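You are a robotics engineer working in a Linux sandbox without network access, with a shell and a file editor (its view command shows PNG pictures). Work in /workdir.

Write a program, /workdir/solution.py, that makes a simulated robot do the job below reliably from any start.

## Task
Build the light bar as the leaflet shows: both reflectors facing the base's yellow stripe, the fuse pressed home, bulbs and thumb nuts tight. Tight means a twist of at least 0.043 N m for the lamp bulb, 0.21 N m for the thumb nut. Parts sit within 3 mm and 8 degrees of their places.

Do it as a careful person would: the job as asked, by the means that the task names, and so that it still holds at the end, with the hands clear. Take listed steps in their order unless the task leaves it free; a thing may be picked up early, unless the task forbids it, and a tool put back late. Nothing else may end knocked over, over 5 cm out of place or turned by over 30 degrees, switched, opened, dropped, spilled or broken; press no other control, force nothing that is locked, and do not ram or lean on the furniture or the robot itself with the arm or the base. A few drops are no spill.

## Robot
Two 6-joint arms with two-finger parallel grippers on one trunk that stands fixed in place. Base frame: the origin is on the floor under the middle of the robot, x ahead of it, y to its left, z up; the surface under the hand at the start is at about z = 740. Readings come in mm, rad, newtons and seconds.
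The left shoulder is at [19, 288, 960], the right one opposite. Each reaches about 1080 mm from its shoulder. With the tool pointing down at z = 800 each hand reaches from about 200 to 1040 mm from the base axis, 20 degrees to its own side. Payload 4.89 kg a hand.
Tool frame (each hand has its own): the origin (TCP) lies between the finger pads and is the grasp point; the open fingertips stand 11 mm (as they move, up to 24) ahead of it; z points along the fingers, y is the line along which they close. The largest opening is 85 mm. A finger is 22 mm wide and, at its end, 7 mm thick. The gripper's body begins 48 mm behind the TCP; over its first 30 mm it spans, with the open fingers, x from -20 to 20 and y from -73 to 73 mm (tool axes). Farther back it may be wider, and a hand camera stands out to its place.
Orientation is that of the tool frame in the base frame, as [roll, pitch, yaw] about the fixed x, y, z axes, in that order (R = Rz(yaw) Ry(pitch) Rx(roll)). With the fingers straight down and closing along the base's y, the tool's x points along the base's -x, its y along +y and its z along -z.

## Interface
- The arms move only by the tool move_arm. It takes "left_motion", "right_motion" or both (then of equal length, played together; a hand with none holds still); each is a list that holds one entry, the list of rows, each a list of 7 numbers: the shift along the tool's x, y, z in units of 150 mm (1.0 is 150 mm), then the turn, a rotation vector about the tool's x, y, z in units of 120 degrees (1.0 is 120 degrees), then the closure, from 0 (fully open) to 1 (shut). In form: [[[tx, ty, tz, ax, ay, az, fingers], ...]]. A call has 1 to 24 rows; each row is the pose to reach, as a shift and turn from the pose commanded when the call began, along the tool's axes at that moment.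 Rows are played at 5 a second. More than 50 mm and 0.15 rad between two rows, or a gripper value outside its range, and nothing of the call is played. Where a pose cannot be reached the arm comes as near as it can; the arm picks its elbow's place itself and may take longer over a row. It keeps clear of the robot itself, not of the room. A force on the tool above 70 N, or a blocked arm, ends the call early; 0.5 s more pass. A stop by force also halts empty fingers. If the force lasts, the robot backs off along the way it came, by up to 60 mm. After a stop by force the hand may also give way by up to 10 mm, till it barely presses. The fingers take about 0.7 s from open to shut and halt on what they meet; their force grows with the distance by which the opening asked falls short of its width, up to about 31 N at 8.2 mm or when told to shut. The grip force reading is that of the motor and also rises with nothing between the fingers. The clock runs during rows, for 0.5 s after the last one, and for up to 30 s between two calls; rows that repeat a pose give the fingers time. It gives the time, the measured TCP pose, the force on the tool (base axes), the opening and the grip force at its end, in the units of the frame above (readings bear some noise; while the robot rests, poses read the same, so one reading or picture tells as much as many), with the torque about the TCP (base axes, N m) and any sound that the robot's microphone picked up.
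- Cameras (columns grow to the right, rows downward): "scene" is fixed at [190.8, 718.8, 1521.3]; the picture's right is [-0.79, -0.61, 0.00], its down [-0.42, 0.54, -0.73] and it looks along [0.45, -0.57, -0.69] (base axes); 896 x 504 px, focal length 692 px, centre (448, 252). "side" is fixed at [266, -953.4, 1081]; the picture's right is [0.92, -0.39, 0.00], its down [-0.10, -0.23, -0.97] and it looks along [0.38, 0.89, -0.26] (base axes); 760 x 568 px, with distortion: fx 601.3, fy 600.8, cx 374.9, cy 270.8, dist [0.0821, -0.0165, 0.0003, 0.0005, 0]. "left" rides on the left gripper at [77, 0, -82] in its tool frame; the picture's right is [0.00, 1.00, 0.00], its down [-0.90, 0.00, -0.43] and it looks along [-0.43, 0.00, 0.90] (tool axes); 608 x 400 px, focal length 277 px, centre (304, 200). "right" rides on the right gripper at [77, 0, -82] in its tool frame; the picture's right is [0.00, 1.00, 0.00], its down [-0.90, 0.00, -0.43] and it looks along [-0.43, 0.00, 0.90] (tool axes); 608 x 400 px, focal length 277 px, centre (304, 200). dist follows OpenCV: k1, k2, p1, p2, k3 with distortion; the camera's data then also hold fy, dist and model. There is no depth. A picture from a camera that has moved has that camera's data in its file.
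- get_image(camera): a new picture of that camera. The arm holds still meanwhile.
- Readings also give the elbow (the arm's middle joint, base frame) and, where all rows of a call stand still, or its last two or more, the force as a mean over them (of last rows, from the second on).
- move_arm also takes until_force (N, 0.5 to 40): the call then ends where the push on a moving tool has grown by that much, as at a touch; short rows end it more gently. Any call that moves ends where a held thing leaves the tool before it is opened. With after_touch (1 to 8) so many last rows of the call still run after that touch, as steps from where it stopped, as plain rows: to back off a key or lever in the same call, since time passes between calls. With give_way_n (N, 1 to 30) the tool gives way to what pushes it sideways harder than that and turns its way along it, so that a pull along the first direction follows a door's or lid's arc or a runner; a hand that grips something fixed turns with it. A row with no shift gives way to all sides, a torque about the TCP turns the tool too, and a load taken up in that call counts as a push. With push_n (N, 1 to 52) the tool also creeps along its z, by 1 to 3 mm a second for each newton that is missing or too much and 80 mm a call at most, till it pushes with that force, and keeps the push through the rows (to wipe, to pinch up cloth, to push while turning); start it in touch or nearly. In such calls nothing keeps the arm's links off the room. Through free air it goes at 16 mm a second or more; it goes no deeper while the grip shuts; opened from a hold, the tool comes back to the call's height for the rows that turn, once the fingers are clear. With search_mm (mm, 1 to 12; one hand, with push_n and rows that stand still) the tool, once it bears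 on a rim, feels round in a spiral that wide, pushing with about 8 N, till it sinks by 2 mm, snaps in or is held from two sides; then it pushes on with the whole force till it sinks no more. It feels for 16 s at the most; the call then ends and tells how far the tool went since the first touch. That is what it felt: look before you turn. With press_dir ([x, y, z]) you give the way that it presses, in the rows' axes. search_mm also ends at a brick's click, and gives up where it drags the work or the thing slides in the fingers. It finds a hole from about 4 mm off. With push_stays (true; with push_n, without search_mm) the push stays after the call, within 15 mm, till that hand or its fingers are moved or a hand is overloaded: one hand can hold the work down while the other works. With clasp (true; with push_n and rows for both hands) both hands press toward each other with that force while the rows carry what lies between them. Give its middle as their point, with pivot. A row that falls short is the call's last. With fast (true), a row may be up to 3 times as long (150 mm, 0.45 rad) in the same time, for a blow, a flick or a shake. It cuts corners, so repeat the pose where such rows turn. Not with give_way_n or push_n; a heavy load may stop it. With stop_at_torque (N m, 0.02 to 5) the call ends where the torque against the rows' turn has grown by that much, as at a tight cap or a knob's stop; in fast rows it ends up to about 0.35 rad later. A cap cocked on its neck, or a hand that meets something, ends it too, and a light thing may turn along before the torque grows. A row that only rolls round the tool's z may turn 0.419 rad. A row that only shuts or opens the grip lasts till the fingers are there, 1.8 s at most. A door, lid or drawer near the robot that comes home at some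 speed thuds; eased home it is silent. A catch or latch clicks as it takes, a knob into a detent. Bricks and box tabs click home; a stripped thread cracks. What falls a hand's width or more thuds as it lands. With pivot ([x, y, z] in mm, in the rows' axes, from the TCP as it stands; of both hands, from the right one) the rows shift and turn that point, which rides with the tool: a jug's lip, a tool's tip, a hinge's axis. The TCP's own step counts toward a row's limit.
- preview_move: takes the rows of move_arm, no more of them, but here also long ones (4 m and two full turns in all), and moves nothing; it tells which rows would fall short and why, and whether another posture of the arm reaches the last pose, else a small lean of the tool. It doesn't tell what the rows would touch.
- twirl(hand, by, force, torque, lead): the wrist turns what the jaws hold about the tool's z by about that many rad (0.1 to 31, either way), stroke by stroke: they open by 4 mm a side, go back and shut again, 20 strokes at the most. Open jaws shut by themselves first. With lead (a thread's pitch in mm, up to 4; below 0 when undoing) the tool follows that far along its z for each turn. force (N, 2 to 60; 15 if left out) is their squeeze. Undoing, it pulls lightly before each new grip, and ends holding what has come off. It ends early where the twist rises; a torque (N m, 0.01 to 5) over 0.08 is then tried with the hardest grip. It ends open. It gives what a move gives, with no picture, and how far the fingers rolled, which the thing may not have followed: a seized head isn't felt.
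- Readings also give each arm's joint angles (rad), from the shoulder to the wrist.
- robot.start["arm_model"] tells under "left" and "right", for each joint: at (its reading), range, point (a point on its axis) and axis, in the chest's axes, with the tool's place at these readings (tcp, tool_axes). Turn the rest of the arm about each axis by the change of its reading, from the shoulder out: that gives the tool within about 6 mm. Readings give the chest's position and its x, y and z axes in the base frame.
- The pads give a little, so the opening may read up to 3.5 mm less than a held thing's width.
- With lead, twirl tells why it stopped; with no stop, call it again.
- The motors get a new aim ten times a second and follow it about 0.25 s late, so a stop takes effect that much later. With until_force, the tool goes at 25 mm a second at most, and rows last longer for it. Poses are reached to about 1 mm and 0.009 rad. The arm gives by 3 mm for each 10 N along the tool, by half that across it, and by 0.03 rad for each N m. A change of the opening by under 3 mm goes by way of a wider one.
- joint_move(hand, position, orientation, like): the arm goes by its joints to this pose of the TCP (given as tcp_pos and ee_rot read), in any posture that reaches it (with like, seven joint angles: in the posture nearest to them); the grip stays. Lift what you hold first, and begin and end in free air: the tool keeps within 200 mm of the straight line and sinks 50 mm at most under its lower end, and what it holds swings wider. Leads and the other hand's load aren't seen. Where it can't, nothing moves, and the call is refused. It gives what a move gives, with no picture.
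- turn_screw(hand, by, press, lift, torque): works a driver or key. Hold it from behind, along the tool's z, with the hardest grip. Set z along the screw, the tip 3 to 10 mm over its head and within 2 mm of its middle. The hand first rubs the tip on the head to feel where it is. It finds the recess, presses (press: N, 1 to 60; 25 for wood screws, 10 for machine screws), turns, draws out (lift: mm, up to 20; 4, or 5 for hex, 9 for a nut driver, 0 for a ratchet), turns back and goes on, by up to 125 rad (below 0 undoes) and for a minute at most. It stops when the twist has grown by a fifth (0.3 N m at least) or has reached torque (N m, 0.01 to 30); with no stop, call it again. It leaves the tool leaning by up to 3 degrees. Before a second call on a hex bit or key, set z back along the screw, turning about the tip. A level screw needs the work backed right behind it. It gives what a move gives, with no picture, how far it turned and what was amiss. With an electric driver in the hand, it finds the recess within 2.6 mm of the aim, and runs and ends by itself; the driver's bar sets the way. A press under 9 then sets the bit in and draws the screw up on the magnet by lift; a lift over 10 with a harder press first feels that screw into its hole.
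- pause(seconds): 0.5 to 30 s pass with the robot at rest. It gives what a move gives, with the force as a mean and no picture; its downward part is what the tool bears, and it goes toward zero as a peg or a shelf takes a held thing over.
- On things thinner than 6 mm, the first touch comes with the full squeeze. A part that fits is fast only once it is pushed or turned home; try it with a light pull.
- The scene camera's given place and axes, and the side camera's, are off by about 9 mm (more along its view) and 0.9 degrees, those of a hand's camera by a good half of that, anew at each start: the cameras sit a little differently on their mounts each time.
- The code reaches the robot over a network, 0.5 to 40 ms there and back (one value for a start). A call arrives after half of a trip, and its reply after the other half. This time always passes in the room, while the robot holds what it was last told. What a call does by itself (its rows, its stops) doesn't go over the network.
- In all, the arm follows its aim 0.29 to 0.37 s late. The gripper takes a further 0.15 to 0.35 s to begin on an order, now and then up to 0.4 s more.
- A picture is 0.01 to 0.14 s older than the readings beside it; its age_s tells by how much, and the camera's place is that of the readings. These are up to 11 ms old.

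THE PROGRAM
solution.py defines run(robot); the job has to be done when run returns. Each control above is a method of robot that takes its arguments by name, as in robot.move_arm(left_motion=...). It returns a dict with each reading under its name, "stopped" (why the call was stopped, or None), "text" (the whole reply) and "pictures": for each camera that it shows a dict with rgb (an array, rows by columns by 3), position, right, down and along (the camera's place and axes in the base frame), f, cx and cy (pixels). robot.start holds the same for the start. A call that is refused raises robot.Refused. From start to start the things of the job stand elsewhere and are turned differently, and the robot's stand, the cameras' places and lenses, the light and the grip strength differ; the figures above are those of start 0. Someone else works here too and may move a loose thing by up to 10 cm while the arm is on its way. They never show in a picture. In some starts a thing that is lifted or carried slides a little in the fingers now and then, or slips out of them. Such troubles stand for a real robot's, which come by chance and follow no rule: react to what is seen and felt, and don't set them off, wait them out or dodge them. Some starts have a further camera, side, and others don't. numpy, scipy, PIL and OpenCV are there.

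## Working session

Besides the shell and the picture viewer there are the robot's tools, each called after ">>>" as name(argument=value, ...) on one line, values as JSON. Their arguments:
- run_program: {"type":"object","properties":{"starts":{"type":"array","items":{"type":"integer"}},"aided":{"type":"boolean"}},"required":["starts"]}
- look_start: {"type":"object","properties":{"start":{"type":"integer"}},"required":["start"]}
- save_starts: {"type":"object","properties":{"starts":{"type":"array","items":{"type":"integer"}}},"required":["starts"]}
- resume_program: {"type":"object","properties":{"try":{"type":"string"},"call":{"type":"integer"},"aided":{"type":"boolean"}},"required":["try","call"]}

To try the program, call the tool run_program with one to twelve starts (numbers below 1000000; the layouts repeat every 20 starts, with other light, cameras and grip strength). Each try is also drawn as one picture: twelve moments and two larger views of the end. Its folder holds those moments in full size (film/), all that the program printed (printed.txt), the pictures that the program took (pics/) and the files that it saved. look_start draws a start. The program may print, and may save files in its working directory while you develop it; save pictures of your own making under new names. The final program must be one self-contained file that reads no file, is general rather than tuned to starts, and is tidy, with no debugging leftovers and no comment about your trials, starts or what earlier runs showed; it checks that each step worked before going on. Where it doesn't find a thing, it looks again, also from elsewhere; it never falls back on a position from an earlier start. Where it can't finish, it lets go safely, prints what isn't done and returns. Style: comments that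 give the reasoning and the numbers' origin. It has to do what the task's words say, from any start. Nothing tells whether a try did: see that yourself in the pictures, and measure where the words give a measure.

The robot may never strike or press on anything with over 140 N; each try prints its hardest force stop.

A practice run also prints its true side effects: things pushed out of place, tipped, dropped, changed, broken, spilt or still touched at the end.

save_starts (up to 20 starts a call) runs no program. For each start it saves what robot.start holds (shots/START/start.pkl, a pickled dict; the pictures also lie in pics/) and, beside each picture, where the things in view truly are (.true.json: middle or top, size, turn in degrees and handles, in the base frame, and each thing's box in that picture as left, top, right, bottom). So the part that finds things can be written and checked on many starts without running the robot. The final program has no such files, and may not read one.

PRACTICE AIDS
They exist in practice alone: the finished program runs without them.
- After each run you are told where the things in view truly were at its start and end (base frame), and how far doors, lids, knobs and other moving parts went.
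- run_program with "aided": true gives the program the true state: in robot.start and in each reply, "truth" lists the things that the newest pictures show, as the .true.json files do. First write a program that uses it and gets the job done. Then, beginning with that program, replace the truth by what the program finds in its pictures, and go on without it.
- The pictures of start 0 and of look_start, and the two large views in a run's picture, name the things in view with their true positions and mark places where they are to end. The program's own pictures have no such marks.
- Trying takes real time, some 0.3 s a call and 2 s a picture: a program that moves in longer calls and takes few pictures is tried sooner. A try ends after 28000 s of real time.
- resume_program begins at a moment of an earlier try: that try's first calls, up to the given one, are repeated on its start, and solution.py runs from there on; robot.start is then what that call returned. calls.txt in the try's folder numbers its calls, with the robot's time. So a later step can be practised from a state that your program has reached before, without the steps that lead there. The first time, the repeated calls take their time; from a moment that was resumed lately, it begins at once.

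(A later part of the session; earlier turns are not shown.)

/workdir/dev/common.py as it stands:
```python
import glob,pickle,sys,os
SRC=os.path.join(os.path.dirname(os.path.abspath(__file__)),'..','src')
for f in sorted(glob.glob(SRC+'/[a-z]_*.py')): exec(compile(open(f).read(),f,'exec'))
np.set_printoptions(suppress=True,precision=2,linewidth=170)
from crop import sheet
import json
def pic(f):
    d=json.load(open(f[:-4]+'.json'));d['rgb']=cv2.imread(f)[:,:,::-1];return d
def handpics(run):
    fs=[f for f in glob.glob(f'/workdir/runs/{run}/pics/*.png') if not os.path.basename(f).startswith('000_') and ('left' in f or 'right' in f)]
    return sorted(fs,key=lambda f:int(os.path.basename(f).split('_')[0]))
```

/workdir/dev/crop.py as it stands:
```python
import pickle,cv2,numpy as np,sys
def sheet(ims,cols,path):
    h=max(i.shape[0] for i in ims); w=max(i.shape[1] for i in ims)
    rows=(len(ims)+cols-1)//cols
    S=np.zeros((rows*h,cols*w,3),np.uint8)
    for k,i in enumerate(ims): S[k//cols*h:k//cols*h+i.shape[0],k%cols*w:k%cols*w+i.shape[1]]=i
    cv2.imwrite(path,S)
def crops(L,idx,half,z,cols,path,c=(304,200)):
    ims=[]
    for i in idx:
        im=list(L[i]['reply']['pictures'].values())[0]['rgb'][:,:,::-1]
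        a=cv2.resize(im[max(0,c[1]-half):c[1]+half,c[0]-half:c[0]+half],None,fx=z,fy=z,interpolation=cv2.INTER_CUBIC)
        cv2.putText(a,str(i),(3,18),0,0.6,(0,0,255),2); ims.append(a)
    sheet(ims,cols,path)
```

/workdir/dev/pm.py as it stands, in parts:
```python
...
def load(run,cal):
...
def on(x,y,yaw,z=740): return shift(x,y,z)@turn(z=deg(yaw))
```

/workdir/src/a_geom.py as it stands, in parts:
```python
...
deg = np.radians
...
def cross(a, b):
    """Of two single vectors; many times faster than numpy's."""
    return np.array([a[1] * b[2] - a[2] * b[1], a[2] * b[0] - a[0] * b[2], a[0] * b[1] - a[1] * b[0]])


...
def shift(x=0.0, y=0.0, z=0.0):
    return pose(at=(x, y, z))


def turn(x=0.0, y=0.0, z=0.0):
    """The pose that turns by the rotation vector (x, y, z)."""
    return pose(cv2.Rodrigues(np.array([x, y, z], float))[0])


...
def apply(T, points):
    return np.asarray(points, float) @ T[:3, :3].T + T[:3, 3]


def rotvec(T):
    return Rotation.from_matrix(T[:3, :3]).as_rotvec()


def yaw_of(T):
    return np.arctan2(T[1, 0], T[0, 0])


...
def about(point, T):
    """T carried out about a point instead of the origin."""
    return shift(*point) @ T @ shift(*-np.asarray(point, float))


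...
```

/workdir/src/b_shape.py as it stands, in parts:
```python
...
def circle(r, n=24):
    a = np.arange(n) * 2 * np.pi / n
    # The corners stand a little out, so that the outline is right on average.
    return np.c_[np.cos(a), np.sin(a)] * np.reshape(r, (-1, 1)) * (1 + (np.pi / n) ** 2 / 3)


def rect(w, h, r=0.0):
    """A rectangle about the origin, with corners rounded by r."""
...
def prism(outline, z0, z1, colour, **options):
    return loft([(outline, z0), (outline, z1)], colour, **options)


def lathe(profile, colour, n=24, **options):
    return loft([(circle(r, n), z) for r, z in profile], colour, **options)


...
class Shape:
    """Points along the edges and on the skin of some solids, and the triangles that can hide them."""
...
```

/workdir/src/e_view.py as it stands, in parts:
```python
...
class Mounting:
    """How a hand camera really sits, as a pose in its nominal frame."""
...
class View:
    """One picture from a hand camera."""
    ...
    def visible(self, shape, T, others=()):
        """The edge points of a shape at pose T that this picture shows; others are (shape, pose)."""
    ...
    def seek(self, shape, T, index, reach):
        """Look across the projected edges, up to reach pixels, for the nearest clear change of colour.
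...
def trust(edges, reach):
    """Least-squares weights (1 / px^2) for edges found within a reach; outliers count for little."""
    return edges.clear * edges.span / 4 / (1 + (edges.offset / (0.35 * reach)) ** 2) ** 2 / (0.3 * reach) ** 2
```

>>> run_program(starts=[3,4,8,15,17,18,6,11], aided=true)

```text
start 3: the program crashed; ended at 14 s after 14 calls; force stops 0; side effects: none; picture: runs/007_start3/film.png
truly, at the start (base frame, mm): light bar base middle [802.0, -97.0, 802.0], turned -93.0 degrees; thrust bush middle [835.0, -355.0, 745.0], turned 48.0 degrees; gear wheel middle [580.0, 121.0, 749.0], turned -96.0 degrees; worm motor middle [608.0, 370.0, 749.0], turned 137.0 degrees; lamp reflector middle [660.0, 103.0, 770.0], turned 8.0 degrees; lens dome middle [815.0, 212.0, 794.0], turned -70.0 degrees; thrust bush middle [676.0, -298.0, 745.0], turned 88.0 degrees; gear wheel middle [599.0, -394.0, 749.0], turned -87.0 degrees; worm motor middle [784.0, -587.0, 749.0], turned -38.0 degrees; lamp reflector middle [626.0, -230.0, 770.0], turned -22.0 degrees; lens dome middle [937.0, -478.0, 794.0], turned -90.0 degrees; diamond mirror middle [623.0, 183.0, 775.0], turned 102.0 degrees; centre cover middle [686.0, -406.0, 790.0], turned 0.0 degrees; lamp bulb middle [556.0, 52.0, 764.0], turned 3.0 degrees; thumb nut middle [587.0, -155.0, 748.0], turned 36.0 degrees; lamp bulb middle [604.0, 244.0, 764.0], turned -63.0 degrees
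truly, at the end (base frame, mm): light bar base middle [802.0, -97.0, 802.0], turned -93.0 degrees; thrust bush middle [835.0, -355.0, 745.0], turned 48.0 degrees; gear wheel middle [580.0, 121.0, 749.0], turned -96.0 degrees; worm motor middle [608.0, 370.0, 749.0], turned 137.0 degrees; lamp reflector middle [660.0, 103.0, 770.0], turned 8.0 degrees; lens dome middle [815.0, 212.0, 794.0], turned -70.0 degrees; thrust bush middle [676.0, -298.0, 745.0], turned 88.0 degrees; gear wheel middle [599.0, -394.0, 749.0], turned -87.0 degrees; worm motor middle [784.0, -587.0, 749.0], turned -38.0 degrees; lamp reflector middle [626.0, -230.0, 770.0], turned -22.0 degrees; lens dome middle [937.0, -478.0, 794.0], turned -90.0 degrees; diamond mirror middle [623.0, 183.0, 775.0], turned 102.0 degrees; centre cover middle [686.0, -406.0, 790.0], turned 0.0 degrees; lamp bulb middle [556.0, 52.0, 764.0], turned 3.0 degrees; thumb nut middle [587.0, -155.0, 748.0], turned 36.0 degrees; lamp bulb middle [604.0, 244.0, 764.0], turned -63.0 degrees
Traceback (most recent call last):
  File "solution.py", line 569, in run
    shot(a,T,'survey')
    ~~~~^^^^^^^^^^^^^^
  File "solution.py", line 559, in shot
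    a.move(T);v=a.look();log.append((a.side,tag,{k:x for k,x in a.reply.items() if k!='pictures'}))
    ~~~~~~^^^
  File "solution.py", line 518, in move
    raise Trouble(f"the {self.side} arm did not get to its pose ({stopped or 'out of reach'})")
<run_path>.Trouble: the left arm did not get to its pose (out of reach)

start 4: the program ran to its end; ended at 121 s after 97 calls; force stops 0; side effects: none; picture: runs/007_start4/film.png
truly, at the start (base frame, mm): light bar base middle [800.0, -25.0, 802.0], turned -95.0 degrees; thrust bush middle [649.0, -63.0, 745.0], turned -177.0 degrees; gear wheel middle [659.0, 241.0, 749.0], turned -100.0 degrees; worm motor middle [763.0, 239.0, 749.0], turned 53.0 degrees; lamp reflector middle [603.0, 397.0, 770.0], turned -111.0 degrees; lens dome middle [749.0, 398.0, 794.0], turned 164.0 degrees; thrust bush middle [589.0, -88.0, 745.0], turned 76.0 degrees; gear wheel middle [633.0, -183.0, 749.0], turned -16.0 degrees; worm motor middle [596.0, -359.0, 749.0], turned -23.0 degrees; lamp reflector middle [573.0, -444.0, 770.0], turned 101.0 degrees; lens dome middle [1002.0, -346.0, 794.0], turned 41.0 degrees; diamond mirror middle [548.0, 166.0, 775.0], turned 169.0 degrees; centre cover middle [794.0, -473.0, 790.0], turned -121.0 degrees; lamp bulb middle [583.0, 301.0, 764.0], turned -23.0 degrees; thumb nut middle [552.0, -210.0, 748.0], turned -133.0 degrees; lamp bulb middle [554.0, 118.0, 764.0], turned -24.0 degrees
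truly, at the end (base frame, mm): light bar base middle [800.0, -25.0, 802.0], turned -95.0 degrees; thrust bush middle [649.0, -63.0, 745.0], turned -177.0 degrees; gear wheel middle [659.0, 241.0, 749.0], turned -100.0 degrees; worm motor middle [763.0, 239.0, 749.0], turned 53.0 degrees; lamp reflector middle [603.0, 397.0, 770.0], turned -111.0 degrees; lens dome middle [749.0, 398.0, 794.0], turned 164.0 degrees; thrust bush middle [589.0, -88.0, 745.0], turned 76.0 degrees; gear wheel middle [633.0, -183.0, 749.0], turned -16.0 degrees; worm motor middle [596.0, -359.0, 749.0], turned -23.0 degrees; lamp reflector middle [573.0, -444.0, 770.0], turned 101.0 degrees; lens dome middle [1002.0, -346.0, 794.0], turned 41.0 degrees; diamond mirror middle [548.0, 166.0, 775.0], turned 169.0 degrees; centre cover middle [794.0, -473.0, 790.0], turned -121.0 degrees; lamp bulb middle [583.0, 301.0, 764.0], turned -23.0 degrees; thumb nut middle [552.0, -210.0, 748.0], turned -133.0 degrees; lamp bulb middle [554.0, 118.0, 764.0], turned -24.0 degrees

start 8: the program ran to its end; ended at 128 s after 97 calls; force stops 0; side effects: none; picture: runs/007_start8/film.png
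truly, at the start (base frame, mm): light bar base middle [818.0, 37.0, 802.0], turned -94.0 degrees; thrust bush middle [687.0, -39.0, 745.0], turned -96.0 degrees; gear wheel middle [600.0, 280.0, 749.0], turned 8.0 degrees; worm motor middle [578.0, 368.0, 749.0], turned 161.0 degrees; lamp reflector middle [748.0, 281.0, 770.0], turned -77.0 degrees; lens dome middle [1034.0, 289.0, 794.0], turned 78.0 degrees; thrust bush middle [626.0, -153.0, 745.0], turned 2.0 degrees; gear wheel middle [833.0, -424.0, 749.0], turned -45.0 degrees; worm motor middle [616.0, -236.0, 749.0], turned 134.0 degrees; lamp reflector middle [628.0, -321.0, 770.0], turned -95.0 degrees; lens dome middle [854.0, -249.0, 794.0], turned 92.0 degrees; diamond mirror middle [700.0, 478.0, 775.0], turned -29.0 degrees; centre cover middle [712.0, -269.0, 790.0], turned -10.0 degrees; lamp bulb middle [685.0, 94.0, 764.0], turned -132.0 degrees; thumb nut middle [650.0, -90.0, 748.0], turned -166.0 degrees; lamp bulb middle [670.0, 350.0, 764.0], turned 156.0 degrees
truly, at the end (base frame, mm): light bar base middle [818.0, 37.0, 802.0], turned -94.0 degrees; thrust bush middle [687.0, -39.0, 745.0], turned -96.0 degrees; gear wheel middle [600.0, 280.0, 749.0], turned 8.0 degrees; worm motor middle [578.0, 368.0, 749.0], turned 161.0 degrees; lamp reflector middle [748.0, 281.0, 770.0], turned -77.0 degrees; lens dome middle [1034.0, 289.0, 794.0], turned 78.0 degrees; thrust bush middle [626.0, -153.0, 745.0], turned 2.0 degrees; gear wheel middle [833.0, -424.0, 749.0], turned -45.0 degrees; worm motor middle [616.0, -236.0, 749.0], turned 134.0 degrees; lamp reflector middle [628.0, -321.0, 770.0], turned -95.0 degrees; lens dome middle [854.0, -249.0, 794.0], turned 92.0 degrees;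 diamond mirror middle [700.0, 478.0, 775.0], turned -29.0 degrees; centre cover middle [712.0, -269.0, 790.0], turned -10.0 degrees; lamp bulb middle [685.0, 94.0, 764.0], turned -132.0 degrees; thumb nut middle [650.0, -90.0, 748.0], turned -166.0 degrees; lamp bulb middle [670.0, 350.0, 764.0], turned 156.0 degrees

start 15: the program ran to its end; ended at 123 s after 97 calls; force stops 0; side effects: none; picture: runs/007_start15/film.png
truly, at the start (base frame, mm): light bar base middle [736.0, 2.0, 802.0], turned 90.0 degrees; thrust bush middle [857.0, -143.0, 745.0], turned 40.0 degrees; gear wheel middle [561.0, 228.0, 749.0], turned 104.0 degrees; worm motor middle [783.0, 367.0, 749.0], turned -23.0 degrees; lamp reflector middle [677.0, 252.0, 770.0], turned -167.0 degrees; lens dome middle [996.0, 362.0, 794.0], turned -179.0 degrees; thrust bush middle [616.0, -179.0, 745.0], turned 117.0 degrees; gear wheel middle [656.0, -280.0, 749.0], turned 93.0 degrees; worm motor middle [833.0, -481.0, 749.0], turned 132.0 degrees; lamp reflector middle [742.0, -389.0, 770.0], turned -150.0 degrees; lens dome middle [946.0, -310.0, 794.0], turned 144.0 degrees; diamond mirror middle [861.0, 213.0, 775.0], turned 149.0 degrees; centre cover middle [652.0, -498.0, 790.0], turned -77.0 degrees; lamp bulb middle [580.0, 168.0, 764.0], turned 171.0 degrees; thumb nut middle [600.0, -91.0, 748.0], turned -90.0 degrees; lamp bulb middle [595.0, -261.0, 764.0], turned 164.0 degrees
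truly, at the end (base frame, mm): light bar base middle [736.0, 2.0, 802.0], turned 90.0 degrees; thrust bush middle [857.0, -143.0, 745.0], turned 40.0 degrees; gear wheel middle [561.0, 228.0, 749.0], turned 104.0 degrees; worm motor middle [783.0, 367.0, 749.0], turned -23.0 degrees; lamp reflector middle [677.0, 252.0, 770.0], turned -167.0 degrees; lens dome middle [996.0, 362.0, 794.0], turned -179.0 degrees; thrust bush middle [616.0, -179.0, 745.0], turned 117.0 degrees; gear wheel middle [656.0, -280.0, 749.0], turned 93.0 degrees; worm motor middle [833.0, -481.0, 749.0], turned 132.0 degrees; lamp reflector middle [742.0, -389.0, 770.0], turned -150.0 degrees; lens dome middle [946.0, -310.0, 794.0], turned 144.0 degrees; diamond mirror middle [861.0, 213.0, 775.0], turned 149.0 degrees; centre cover middle [652.0, -498.0, 790.0], turned -77.0 degrees; lamp bulb middle [580.0, 168.0, 764.0], turned 171.0 degrees; thumb nut middle [600.0, -91.0, 748.0], turned -90.0 degrees; lamp bulb middle [595.0, -261.0, 764.0], turned 164.0 degrees

start 17: the program ran to its end; ended at 128 s after 97 calls; force stops 0; side effects: none; picture: runs/007_start17/film.png
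truly, at the start (base frame, mm): light bar base middle [652.0, 25.0, 802.0], turned -87.0 degrees; thrust bush middle [534.0, 83.0, 745.0], turned 166.0 degrees; gear wheel middle [555.0, 277.0, 749.0], turned -42.0 degrees; worm motor middle [685.0, 483.0, 749.0], turned 37.0 degrees; lamp reflector middle [441.0, 520.0, 770.0], turned -150.0 degrees; lens dome middle [851.0, 335.0, 794.0], turned 136.0 degrees; thrust bush middle [474.0, -249.0, 745.0], turned 78.0 degrees; gear wheel middle [474.0, -52.0, 749.0], turned 129.0 degrees; worm motor middle [451.0, -391.0, 749.0], turned -15.0 degrees; lamp reflector middle [637.0, -337.0, 770.0], turned -139.0 degrees; lens dome middle [808.0, -381.0, 794.0], turned -103.0 degrees; diamond mirror middle [401.0, 117.0, 775.0], turned 23.0 degrees; centre cover middle [547.0, -270.0, 790.0], turned 4.0 degrees; lamp bulb middle [547.0, 369.0, 764.0], turned -52.0 degrees; thumb nut middle [407.0, 20.0, 748.0], turned -75.0 degrees; lamp bulb middle [508.0, -147.0, 764.0], turned -106.0 degrees
truly, at the end (base frame, mm): light bar base middle [652.0, 25.0, 802.0], turned -87.0 degrees; thrust bush middle [534.0, 83.0, 745.0], turned 166.0 degrees; gear wheel middle [555.0, 277.0, 749.0], turned -42.0 degrees; worm motor middle [685.0, 483.0, 749.0], turned 37.0 degrees; lamp reflector middle [441.0, 520.0, 770.0], turned -150.0 degrees; lens dome middle [851.0, 335.0, 794.0], turned 136.0 degrees; thrust bush middle [474.0, -249.0, 745.0], turned 78.0 degrees; gear wheel middle [474.0, -52.0, 749.0], turned 129.0 degrees; worm motor middle [451.0, -391.0, 749.0], turned -15.0 degrees; lamp reflector middle [637.0, -337.0, 770.0], turned -139.0 degrees; lens dome middle [808.0, -381.0, 794.0], turned -103.0 degrees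; diamond mirror middle [401.0, 117.0, 775.0], turned 23.0 degrees; centre cover middle [547.0, -270.0, 790.0], turned 4.0 degrees; lamp bulb middle [547.0, 369.0, 764.0], turned -52.0 degrees; thumb nut middle [407.0, 20.0, 748.0], turned -75.0 degrees; lamp bulb middle [508.0, -147.0, 764.0], turned -106.0 degrees

start 18: the program ran to its end; ended at 127 s after 97 calls; force stops 0; side effects: none; picture: runs/007_start18/film.png
truly, at the start (base frame, mm): light bar base middle [785.0, -80.0, 802.0], turned -90.0 degrees; thrust bush middle [677.0, -137.0, 745.0], turned 158.0 degrees; gear wheel middle [582.0, 135.0, 749.0], turned -72.0 degrees; worm motor middle [577.0, 219.0, 749.0], turned -134.0 degrees; lamp reflector middle [699.0, 249.0, 770.0], turned 97.0 degrees; lens dome middle [878.0, 251.0, 794.0], turned -15.0 degrees; thrust bush middle [644.0, -236.0, 745.0], turned -75.0 degrees; gear wheel middle [584.0, -397.0, 749.0], turned 14.0 degrees; worm motor middle [816.0, -457.0, 749.0], turned 111.0 degrees; lamp reflector middle [648.0, -600.0, 770.0], turned 36.0 degrees; lens dome middle [1009.0, -438.0, 794.0], turned -7.0 degrees; diamond mirror middle [933.0, -100.0, 775.0], turned -176.0 degrees; centre cover middle [697.0, -369.0, 790.0], turned -29.0 degrees; lamp bulb middle [670.0, 182.0, 764.0], turned 133.0 degrees; thumb nut middle [675.0, 36.0, 748.0], turned 93.0 degrees; lamp bulb middle [718.0, 141.0, 764.0], turned -11.0 degrees
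truly, at the end (base frame, mm): light bar base middle [785.0, -80.0, 802.0], turned -90.0 degrees; thrust bush middle [677.0, -137.0, 745.0], turned 158.0 degrees; gear wheel middle [582.0, 135.0, 749.0], turned -72.0 degrees; worm motor middle [577.0, 219.0, 749.0], turned -134.0 degrees; lamp reflector middle [699.0, 249.0, 770.0], turned 97.0 degrees; lens dome middle [878.0, 251.0, 794.0], turned -15.0 degrees; thrust bush middle [644.0, -236.0, 745.0], turned -75.0 degrees; gear wheel middle [584.0, -397.0, 749.0], turned 14.0 degrees; worm motor middle [816.0, -457.0, 749.0], turned 111.0 degrees; lamp reflector middle [648.0, -600.0, 770.0], turned 36.0 degrees; lens dome middle [1009.0, -438.0, 794.0], turned -7.0 degrees; diamond mirror middle [933.0, -100.0, 775.0], turned -176.0 degrees; centre cover middle [697.0, -369.0, 790.0], turned -29.0 degrees; lamp bulb middle [670.0, 182.0, 764.0], turned 133.0 degrees; thumb nut middle [675.0, 36.0, 748.0], turned 93.0 degrees; lamp bulb middle [718.0, 141.0, 764.0], turned -11.0 degrees

start 6: the program crashed; ended at 66 s after 50 calls; force stops 0; side effects: none; picture: runs/007_start6/film.png
truly, at the start (base frame, mm): light bar base middle [735.0, -30.0, 802.0], turned -90.0 degrees; thrust bush middle [621.0, -89.0, 745.0], turned 13.0 degrees; gear wheel middle [638.0, 260.0, 749.0], turned 50.0 degrees; worm motor middle [843.0, 434.0, 749.0], turned 83.0 degrees; lamp reflector middle [578.0, 336.0, 770.0], turned -1.0 degrees; lens dome middle [786.0, 292.0, 794.0], turned 89.0 degrees; thrust bush middle [581.0, -221.0, 745.0], turned 24.0 degrees; gear wheel middle [509.0, -275.0, 749.0], turned -92.0 degrees; worm motor middle [549.0, -346.0, 749.0], turned -110.0 degrees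; lamp reflector middle [849.0, -215.0, 770.0], turned -77.0 degrees; lens dome middle [700.0, -335.0, 794.0], turned -82.0 degrees; diamond mirror middle [576.0, 180.0, 775.0], turned 77.0 degrees; centre cover middle [677.0, -505.0, 790.0], turned 71.0 degrees; lamp bulb middle [687.0, 460.0, 764.0], turned -8.0 degrees; thumb nut middle [612.0, -163.0, 748.0], turned 133.0 degrees; lamp bulb middle [514.0, -29.0, 764.0], turned -71.0 degrees
truly, at the end (base frame, mm): light bar base middle [735.0, -30.0, 802.0], turned -90.0 degrees; thrust bush middle [621.0, -89.0, 745.0], turned 13.0 degrees; gear wheel middle [638.0, 260.0, 749.0], turned 50.0 degrees; worm motor middle [843.0, 434.0, 749.0], turned 83.0 degrees; lamp reflector middle [578.0, 336.0, 770.0], turned -1.0 degrees; lens dome middle [786.0, 292.0, 794.0], turned 89.0 degrees; thrust bush middle [581.0, -221.0, 745.0], turned 24.0 degrees; gear wheel middle [509.0, -275.0, 749.0], turned -92.0 degrees; worm motor middle [549.0, -346.0, 749.0], turned -110.0 degrees; lamp reflector middle [849.0, -215.0, 770.0], turned -77.0 degrees; lens dome middle [700.0, -335.0, 794.0], turned -82.0 degrees; diamond mirror middle [576.0, 180.0, 775.0], turned 77.0 degrees; centre cover middle [677.0, -505.0, 790.0], turned 71.0 degrees; lamp bulb middle [687.0, 460.0, 764.0], turned -8.0 degrees; thumb nut middle [612.0, -163.0, 748.0], turned 133.0 degrees; lamp bulb middle [514.0, -29.0, 764.0], turned -71.0 degrees
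Traceback (most recent call last):
  File "solution.py", line 564, in run
    shot(a,tool_pose((690,s*40,1040),0,deg(-8)),'first')
    ~~~~^^^^^^^^^^^^^^^^^^^^^^^^^^^^^^^^^^^^^^^^^^^^^^^^
  File "solution.py", line 559, in shot
    a.move(T);v=a.look();log.append((a.side,tag,{k:x for k,x in a.reply.items() if k!='pictures'}))
    ~~~~~~^^^
  File "solution.py", line 518, in move
    raise Trouble(f"the {self.side} arm did not get to its pose ({stopped or 'out of reach'})")
<run_path>.Trouble: the right arm did not get to its pose (out of reach)

start 11: the program ran to its end; ended at 124 s after 97 calls; force stops 0; side effects: none; picture: runs/007_start11/film.png
truly, at the start (base frame, mm): light bar base middle [712.0, 52.0, 802.0], turned -91.0 degrees; thrust bush middle [453.0, 221.0, 745.0], turned -5.0 degrees; gear wheel middle [555.0, 246.0, 749.0], turned -103.0 degrees; worm motor middle [562.0, 418.0, 749.0], turned 44.0 degrees; lamp reflector middle [753.0, 303.0, 770.0], turned 50.0 degrees; lens dome middle [760.0, 486.0, 794.0], turned -96.0 degrees; thrust bush middle [493.0, -69.0, 745.0], turned -108.0 degrees; gear wheel middle [495.0, -174.0, 749.0], turned -146.0 degrees; worm motor middle [506.0, -265.0, 749.0], turned -29.0 degrees; lamp reflector middle [498.0, -405.0, 770.0], turned 19.0 degrees; lens dome middle [728.0, -353.0, 794.0], turned -97.0 degrees; diamond mirror middle [567.0, 326.0, 775.0], turned -35.0 degrees; centre cover middle [603.0, -251.0, 790.0], turned -3.0 degrees; lamp bulb middle [653.0, 358.0, 764.0], turned 134.0 degrees; thumb nut middle [474.0, -7.0, 748.0], turned -78.0 degrees; lamp bulb middle [560.0, 98.0, 764.0], turned -30.0 degrees
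truly, at the end (base frame, mm): light bar base middle [712.0, 52.0, 802.0], turned -91.0 degrees; thrust bush middle [453.0, 221.0, 745.0], turned -5.0 degrees; gear wheel middle [555.0, 246.0, 749.0], turned -103.0 degrees; worm motor middle [562.0, 418.0, 749.0], turned 44.0 degrees; lamp reflector middle [753.0, 303.0, 770.0], turned 50.0 degrees; lens dome middle [760.0, 486.0, 794.0], turned -96.0 degrees; thrust bush middle [493.0, -69.0, 745.0], turned -108.0 degrees; gear wheel middle [495.0, -174.0, 749.0], turned -146.0 degrees; worm motor middle [506.0, -265.0, 749.0], turned -29.0 degrees; lamp reflector middle [498.0, -405.0, 770.0], turned 19.0 degrees; lens dome middle [728.0, -353.0, 794.0], turned -97.0 degrees; diamond mirror middle [567.0, 326.0, 775.0], turned -35.0 degrees; centre cover middle [603.0, -251.0, 790.0], turned -3.0 degrees; lamp bulb middle [653.0, 358.0, 764.0], turned 134.0 degrees; thumb nut middle [474.0, -7.0, 748.0], turned -78.0 degrees; lamp bulb middle [560.0, 98.0, 764.0], turned -30.0 degrees
```

```bash
cd /workdir/dev && python - <<'E'
from common import *
for s in (3,4,6,8,15):
    L=pickle.load(open(f'../runs/007_start{s}/log.pkl','rb'))
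    for h,t,r in L[:2]+L[15:17]: print(s,h,t,r[h+'_tcp_pos'],r[h+'_ee_rot'])
ims=[]
for s in (3,4,6,8,11,15,17,18):
    fs=handpics(f'007_start{s}')
    ims+=[cv2.imread(fs[1])]
ims+=[cv2.imread(handpics(f'007_start{s}')[k]) for s,k in((15,7),(15,22),(18,19),(8,22))]
sheet(ims,3,'../tmp/a.png')
E
```

```text
3 left first [689.6, 40.0, 1040.8] [-3.14, -0.138, 3.142]
3 left survey [673.3, -4.7, 1020.8] [3.14, -0.174, -3.14]
4 left first [689.4, 38.1, 1039.4] [-3.14, -0.141, 3.141]
4 left survey [670.5, 65.0, 1019.8] [3.138, -0.171, 3.141]
4 right first [689.5, -37.5, 1037.8] [3.142, -0.141, -3.141]
4 right survey [668.6, -114.1, 1022.5] [3.14, -0.178, 3.141]
6 left first [690.4, 40.9, 1039.9] [-3.138, -0.138, 3.136]
6 left survey [603.9, 58.7, 1019.3] [-3.142, -0.177, -3.138]
8 left first [689.7, 40.0, 1039.7] [-3.139, -0.138, 3.138]
8 left survey [688.1, 127.2, 1020.6] [-3.14, -0.175, -3.14]
8 right first [691.2, -38.1, 1042.2] [3.14, -0.143, 3.14]
8 right survey [688.2, -54.3, 1021.2] [-3.14, -0.173, 3.14]
15 left first [688.6, 40.4, 1039.0] [3.14, -0.138, -3.141]
15 left survey [606.3, 91.8, 1021.1] [-3.142, -0.173, 3.141]
15 right first [690.6, -39.3, 1040.0] [-3.14, -0.138, 3.14]
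15 right survey [606.8, -87.5, 1020.2] [3.14, -0.176, 3.141]
```

View /workdir/tmp/a.png

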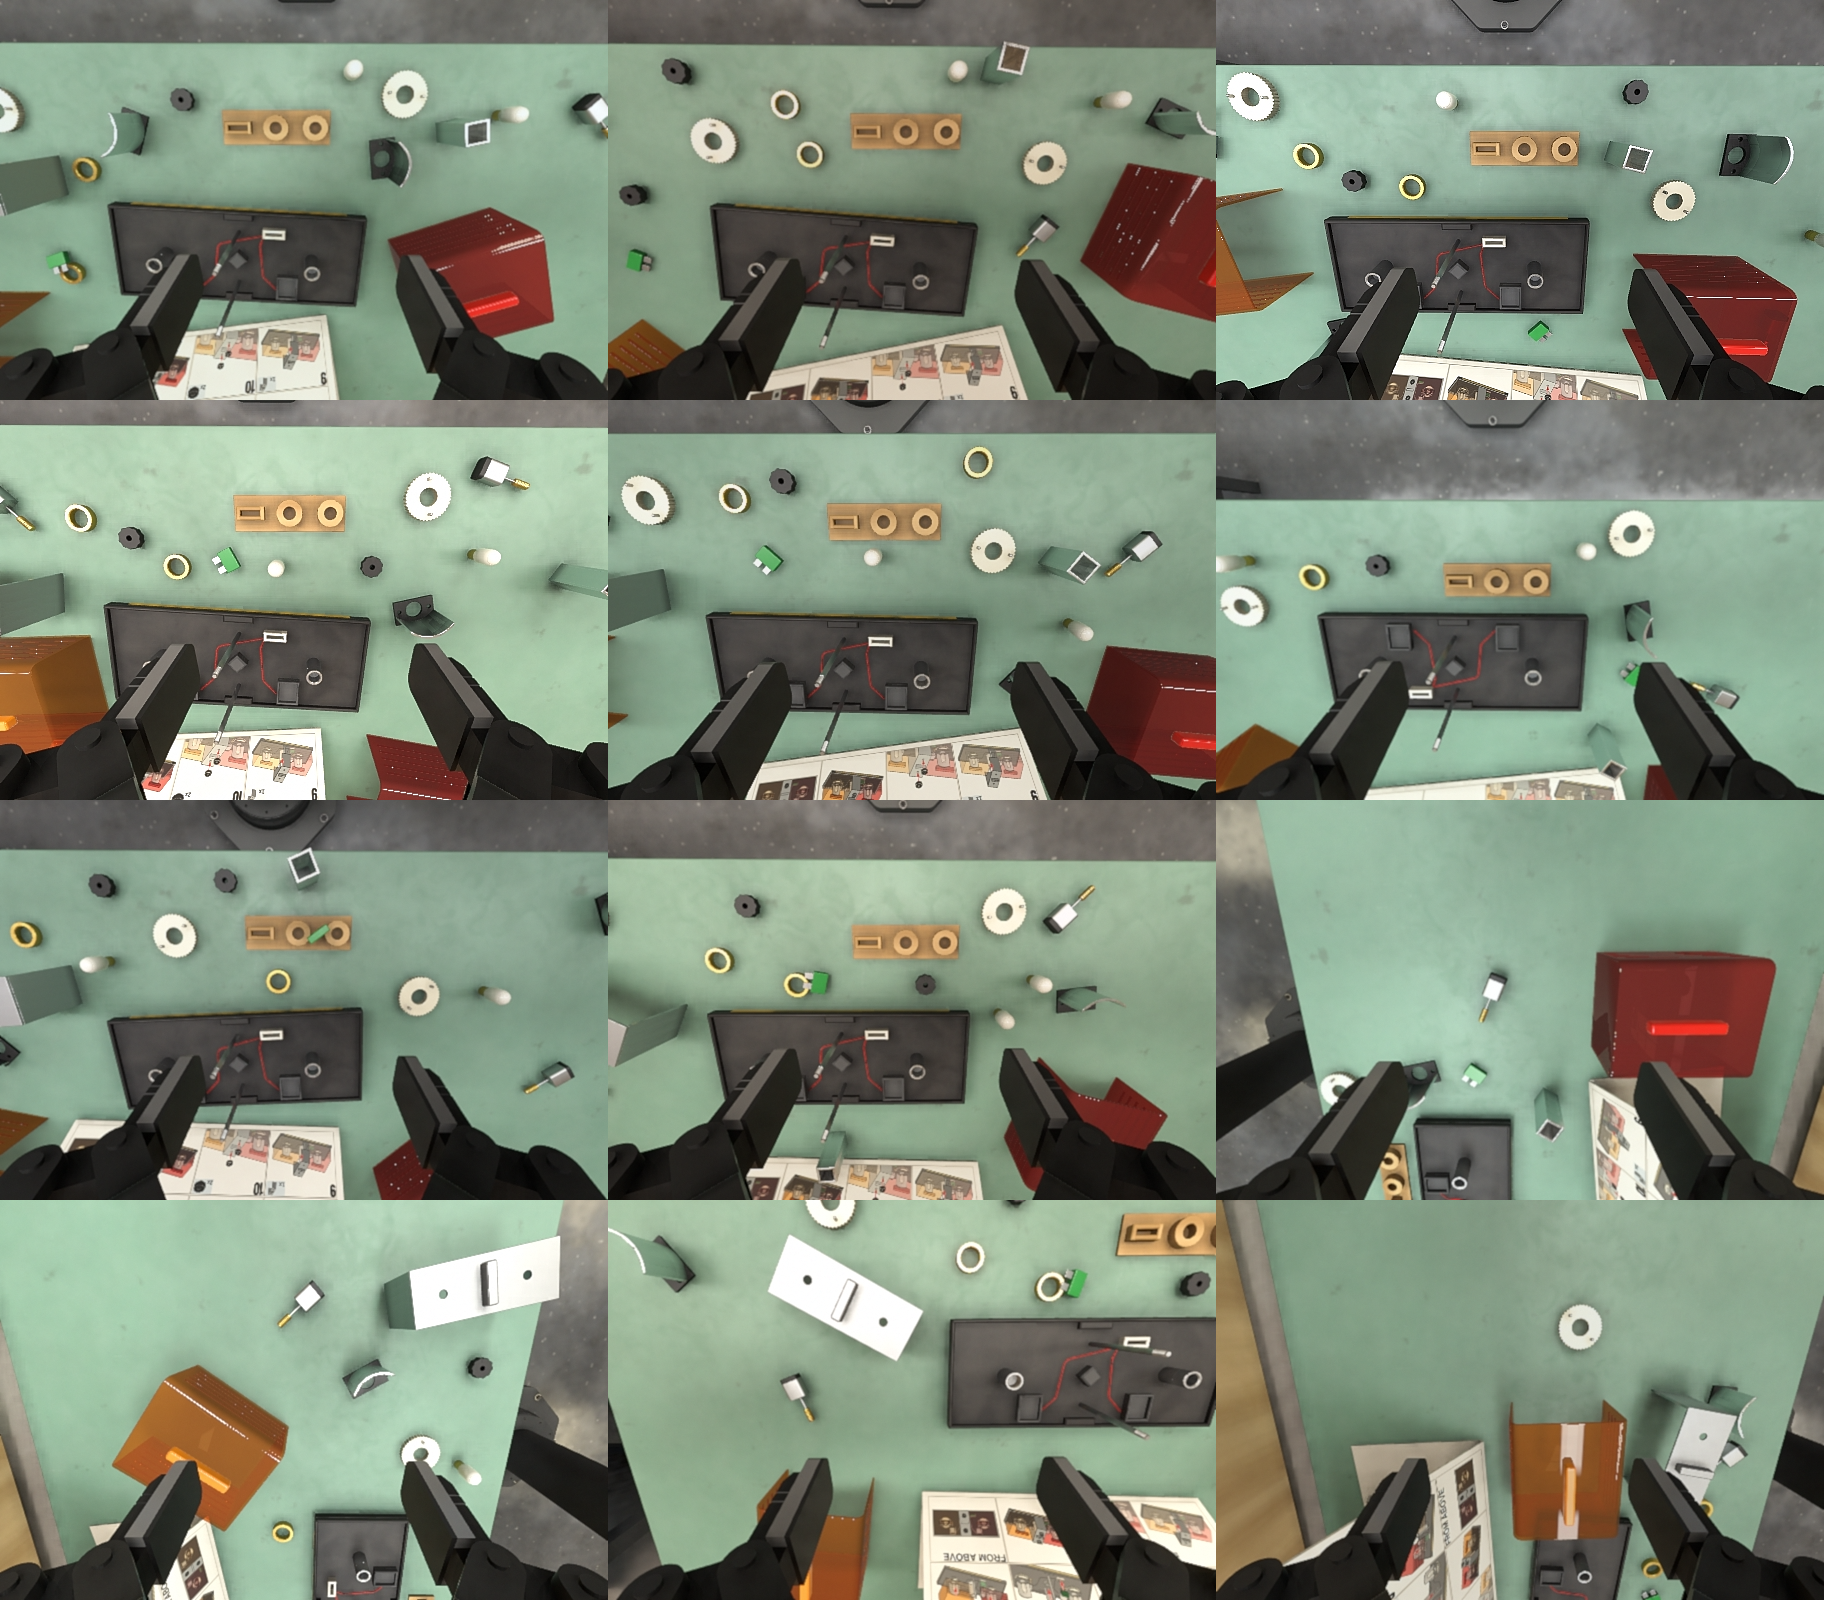

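```bash
cd /workdir && cat > src/d_parts.py <<'E'
# ---------------------------------------------------------------------------
# The parts, measured in close pictures. Each stands upright on its origin.
# The base's x runs along the bar, and its yellow stripe is on the -y side.
# ---------------------------------------------------------------------------

FLOOR, RIM = 12.0, 19.7
POST_X, POST_TOP = 105.0, 50.0
STUD_Y, STUD_TOP = 40.0, 125.0
SOCKET = shift(-50, -42)
CRADLE_X, CRADLE_Y = 71.6, 42.5
ALONG_Y = turn(x=-np.pi / 2)  # lays a solid's axis along y
ALONG_X = turn(z=np.pi / 2) @ turn(x=np.pi / 2)  # lays it along x, with its outline in y and z
BOTH = (-1, 1)


def tube(outer, inner, z0, z1, colour, **options):
    return [prism(outer, z0, z1, colour, **options), prism(inner, z0, z1, colour, hole=True, **options)]


def hood(width, top, radius, foot=0.0):
    """An outline with two rounded shoulders."""
    return np.r_[[[width / 2, foot]], rect(width, 2 * top, radius)[:10], [[-width / 2, foot]]]


def base_solids():
    solids = tube(rect(355.4, 143.4), rect(346.5, 134.5), 0, RIM, "black")
    solids[1] = prism(rect(346.5, 134.5), FLOOR, RIM, "black", hole=True)
    solids += [prism(rect(346, 134), 1, FLOOR, "black", weight=0)]
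    solids += tube(rect(31.2, 12.8), rect(23, 4.7), FLOOR, 24.5, "white", at=SOCKET)
    solids += [prism(rect(18.6, 18.6), FLOOR, 26, "black", at=turn(z=np.pi / 4))]
    for side in BOTH:
        solids += tube(circle(10.3), circle(8), FLOOR, POST_TOP, "black", at=shift(side * POST_X))
        solids += tube(rect(30.3, 36), rect(26, 31.8), FLOOR, 24, "black", at=shift(side * CRADLE_X, CRADLE_Y))
        solids += [lathe([(2.9, FLOOR), (2.9, STUD_TOP - 2), (2, STUD_TOP)], "steel", 12, at=shift(y=side * STUD_Y)),
                   prism(rect(42, 8), FLOOR, 19, "black", at=shift(y=side * 62), weight=0)]
    return solids


def bush_solids():
    return [prism(circle(16.3, 32), 0, 10, "gold"), lathe([(11.5, 0), (12, 10)], "gold", 32, hole=True)]


def gear_solids():
    # The teeth, 28 mm out, make a ragged edge.
    return [prism(circle(27.4, 32), 0, 10, "white", weight=0.3), prism(circle(11.1), 0, 10, "white", hole=True),
            *(lathe([(1.9, 10), (1.9, 17), (1.1, 18)], "steel", 8, at=shift(side * 20.6), weight=2) for side in BOTH)]


def motor_solids():
    axis = shift(z=9.5) @ ALONG_Y
    return [prism(rect(24, 19, 4.5), 3.5, 27.5, "steel", at=axis), prism(rect(24, 19, 4.5), 27.5, 33.5, "black", at=axis),
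            prism(circle(1, 8), -14.7, 3.5, "steel", at=axis, weight=0.3),
            prism(circle(3.8, 12), -33.5, -14.7, "gold", at=axis)]


def bulb_solids():
    return [prism(circle(6.5, 16), 0, 16, "gold"),
            lathe([(6.5, 16), (9.55, 20), (9.55, 40.5), (8.3, 45), (5.2, 48)], "white", 20)]


def reflector_solids():
    a = deg(np.linspace(-48, 48, 11))
    spokes = np.c_[-np.sin(a), np.cos(a)]
    shell = np.r_[35.1 * spokes, 32.5 * spokes[::-1]] - [0, 15.8]
    return [*tube(rect(54, 34) + [0, 2], circle(11.4), 0, 5, "black"),
            *(prism(circle(3, 10), 0, 5, "black", at=shift(side * 20.6), hole=True) for side in BOTH),
            prism(shell, 5, 60, "steel")]


def fuse_solids():
    return [prism(rect(29.1, 9.2), 10.2, 29.2, "green"),
            *(prism(rect(7.9, 2), 0, 10.2, "steel", at=shift(side * 7.1)) for side in BOTH)]


def mirror_solids():
    return [prism(rect(26, 26), 0, 70, "steel"), prism(rect(20.7, 20.7), 0, 70, "black", hole=True)]


def dome_solids(colour):
    """The closed end is at +x."""
    arch = np.r_[hood(132, 94.5, 11.5), hood(127, 92, 9)[::-1]]
    return [prism(arch, -75.5, 75.5, colour, at=ALONG_X),
            prism(hood(132, 94.5, 11.5), 73, 76.1, colour, at=ALONG_X, weight=0),
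            prism(hood(10, 108, 2, 94.5), -27, 41, colour, at=ALONG_X)]


def cover_solids():
    return [prism(rect(56, 140), 85.5, 88, "steel"),
            *(prism(circle(4.5, 16), 85.5, 88, "steel", at=shift(y=side * STUD_Y), hole=True) for side in BOTH),
            *(prism(rect(56, 2.5), 0, 85.5, "steel", at=shift(y=side * 68.75)) for side in BOTH),
            prism(hood(10, 100, 2, 88), -19, 19, "steel", at=ALONG_X)]


def nut_solids():
    # The ten lobes stand 0.6 mm out of this circle and in.
    return [*tube(circle(13.3), circle(3.4, 12), 5.7, 16, "black"), prism(circle(8, 12), 0, 5.7, "black", weight=0)]


def holder_solids():
    """The wooden stand, with a slot that takes the fuse and two cups that take bulbs."""
    return [prism(rect(140, 42), 0, 4, "wood"), *tube(rect(36, 15.5), rect(26, 6.5), 4, 14, "wood", at=shift(50)),
            *(solid for x in (0, -50) for solid in tube(circle(16), circle(7.9, 16), 4, 16, "wood", at=shift(x)))]


def leaflet_solids():
    """Its lower edge lies along y, and it leans back over its foot."""
    return [prism(rect(2, 393) + [1, 0], 0, 297, "paper", at=turn(y=deg(29))),
            prism(rect(150, 393) + [77, 0], 0, 2, "paper", weight=0)]


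E
cat > src/f_fit.py <<'E'
def equations(shape, T, views, reach, others=()):
    """Least-squares terms for a shift and turn of a shape about its middle (base axes),
    followed by those for a shift and turn of the camera on its mount."""
    H, g = np.zeros((12, 12)), np.zeros(12)
    for view in views:
        index = view.visible(shape, T, others)
        if len(index):
            edges, camera = view.seek(shape, T, index, reach), view.camera
            slopes, weights = view.slopes(edges), trust(edges, reach)
            J = np.c_[slopes, np.cross(edges.points - apply(T, shape.middle), slopes), -slopes @ camera[:3, :3],
                      -np.cross(edges.points - camera[:3, 3], slopes) @ camera[:3, :3]]
            H += J.T @ (J * weights[:, None])
            g += J.T @ (weights * edges.offset)
    return H, g


E
cd dev && cat >> common.py <<'E'
RUNS={0:'006_start0',1:'006_start1',**{s:f'007_start{s}' for s in(4,6,8,11,15,17,18)}}
def truth(s):
    d={}
    return max((json.load(open(f))['things'] for f in glob.glob(f'/workdir/shots/{s%20}/pics/*.true.json')),key=len)
def survey(s):
    L=pickle.load(open(f'/workdir/runs/{RUNS[s]}/log.pkl','rb'));M={h:Mounting() for h in('left','right')};V=[]
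    for f,(h,tag,r) in zip(handpics(RUNS[s]),L):
        v=View(pic(f),M[h],85.);v.cam=h;v.tag=tag;v.last=r;V.append(v)
    return V,M
E
cat > c1.py <<'E'
from pm import *
import time
BASE=Shape(base_solids(),3);OUT=Shape([prism(rect(355.4,143.4),0,RIM,'black'),prism(rect(31.2,12.8),20,24.5,'white',at=SOCKET)],4)
out={}
for s in RUNS:
    V,M=survey(s);t=truth(s)[0]
    for h in M:
        vs=[v for v in V if v.cam==h and v.tag in('cal','first')]
        if not vs: continue
        t0=time.time()
        T=on(t['centre'][0]+4,t['centre'][1]-4,t['yaw']+1)
        for free in (0,1):
          for S,reach in ([(OUT,r) for r in(20,14,10,7,5,3,2)] if not free else [])+[(BASE,r) for r in(2,1.5,1.5,1,1)]:
            H,g=equations(S,T,vs,reach)
            x=np.linalg.solve(H+np.diag([.01,.01,1e6 if not free else .01,1e14,1e14,100]+[.04]*3+[1e4]*3),g)
            T=shift(*x[:3])@about(apply(T,S.middle),turn(*x[3:6]))@T;M[h].offset=M[h].offset@shift(*x[6:9])@turn(*x[9:])
          es=np.concatenate([(lambda e:e.offset[e.clear>.5])(v.seek(BASE,T,v.visible(BASE,T),1.5)) for v in vs])
          print(s,h,T[:3,3]-[*t['centre'][:2],740],round(np.degrees(yaw_of(T))-t['yaw'],2),M[h].offset[:3,3],rotvec(M[h].offset)*1000,np.median(abs(es)).round(2),round(time.time()-t0,1),np.mean([v.last[h+'_grip_width'] for v in vs]).round(2))
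          if not free: out[s,h]=(M[h].offset,T)
pickle.dump(out,open('cal.pkl','wb'))
E
python c1.py
```

```text
0 left [-0.16  0.92  0.  ] 0.17 [-2.88  2.35  5.88] [10.16  2.76 -2.4 ] 0.53 0.7 85.6
0 left [-0.42  0.72  0.47] -0.05 [-2.09  1.85  6.09] [ 7.29 -0.63 -1.88] 0.42 1.2 85.6
0 right [ 0.75  0.72 -0.  ] -0.48 [-2.13 -1.23 -9.25] [-1.04 -2.57  9.7 ] 0.31 0.7 85.5
0 right [ 0.68  0.7  -0.61] -0.43 [-2.21 -1.42 -8.65] [-1.09 -2.3   8.82] 0.31 1.2 85.5
1 left [0.64 0.21 0.  ] 0.44 [1.58 1.57 4.83] [ 6.31 11.16  2.87] 0.29 0.6 85.5
1 left [0.65 0.2  0.27] 0.46 [1.57 1.66 4.56] [ 6.34 11.21  2.57] 0.29 1.1 85.5
1 right [ 0.74 -0.09  0.  ] 0.4 [ 3.99  0.25 -4.22] [-6.29  0.99  5.78] 0.3 0.6 85.2
1 right [ 0.77 -0.09  0.15] 0.38 [ 4.02  0.27 -4.36] [-6.4   0.88  6.12] 0.3 1.0 85.2
4 left [-0.03 -0.41  0.  ] 0.37 [ 0.31 -0.36  5.99] [ 4.53  4.09 -4.54] 0.36 0.6 85.2
4 left [-0.01 -0.42  0.19] 0.38 [ 0.31 -0.36  5.78] [ 4.35  4.11 -4.67] 0.36 1.1 85.2
4 right [ 1.25 -1.41  0.  ] 1.16 [ 4.87  1.14 -3.78] [21.62 -5.1  -4.06] 0.65 0.7 85.4
4 right [ 1.29 -1.25  0.54] 1.09 [ 4.43  1.24 -3.99] [21.38 -3.6  -2.81] 0.63 1.2 85.4
6 left [ 0.2  -0.65  0.  ] -0.09 [-2.2  -1.83  0.94] [6.61 1.27 2.73] 0.55 0.7 85.0
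6 left [ 0.28 -0.63  0.61] -0.07 [-2.22 -1.62  0.5 ] [6.61 1.16 1.84] 0.54 1.2 85.0
8 left [ 0.94 -0.49 -0.  ] 0.92 [-0.06  1.9   4.58] [-4.11  4.75 -5.09] 0.52 0.7 85.3
8 left [ 0.69 -0.47  0.48] 0.76 [-0.13  3.1   4.37] [-1.16  4.73 -2.78] 0.48 1.3 85.3
8 right [0.18 1.14 0.  ] 0.42 [-4.84 -1.73 -1.62] [-0.09  5.23 -0.11] 0.33 0.7 85.4
8 right [0.2  1.14 0.09] 0.41 [-4.83 -1.74 -1.7 ] [-0.21  5.18  0.12] 0.33 1.1 85.4
11 left [-1.45 -0.67 -0.  ] -1.74 [ 7.32 -0.39  8.02] [  8.11 -11.85  27.12] 0.56 0.7 85.2
11 left [-1.25 -0.62  0.01] -1.65 [6.83 0.04 8.47] [ 9.31 -9.59 24.34] 0.52 1.2 85.2
11 right [-1.32 -0.05  0.  ] -0.37 [-3.34  1.22 -1.67] [-11.18   6.24  16.88] 0.36 0.7 85.2
11 right [-1.2  -0.1  -0.09] -0.4 [-3.49  1.96 -1.41] [-9.02  6.59 16.79] 0.31 1.2 85.2
15 left [ 0.33 -0.85  0.  ] -0.04 [-1.54  0.66 10.37] [ 4.36  4.63 -4.2 ] 0.54 0.7 85.0
15 left [ 0.37 -0.9   0.94] 0.06 [-1.65  1.18  9.55] [ 4.92  5.04 -5.82] 0.53 1.1 85.0
15 right [-0.62 -0.65  0.  ] -0.44 [ 0.92 -2.75 -0.57] [-1.49  1.03 -1.1 ] 0.32 0.7 85.0
15 right [-0.62 -0.65 -0.12] -0.43 [ 0.92 -2.74 -0.47] [-1.32  1.02 -1.12] 0.33 1.2 85.0
17 left [-0.3  -0.33  0.  ] -0.34 [ 2.18 -1.91 -7.82] [ 2.29  0.94 -1.16] 0.29 0.7 85.1
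17 left [-0.28 -0.35  0.11] -0.32 [ 2.16 -1.92 -7.93] [ 2.15  1.   -1.38] 0.3 1.2 85.1
17 right [-0.35 -0.74 -0.  ] -0.43 [-3.61  2.7  -1.49] [ 3.98 -2.64 -2.95] 0.29 0.7 85.2
17 right [-0.38 -0.74 -0.33] -0.41 [-3.63  2.65 -1.18] [ 4.13 -2.55 -3.23] 0.29 1.2 85.2
18 left [ 0.15 -0.34 -0.  ] 0.14 [ 3.73  1.52 -1.13] [-2.72  8.44 -1.8 ] 0.35 0.6 85.1
18 left [ 0.15 -0.34 -0.3 ] 0.13 [ 3.74  1.42 -0.85] [-2.7   8.41 -1.66] 0.35 1.1 85.1
18 right [ 1.43  0.3  -0.  ] -0.05 [-6.62 -0.58 -0.71] [-10.44  -1.05   7.71] 0.6 0.7 85.2
18 right [ 1.44  0.6  -0.74] -0.02 [-6.57 -0.44 -0.37] [-9.37 -0.95  6.82] 0.52 1.2 85.2
```

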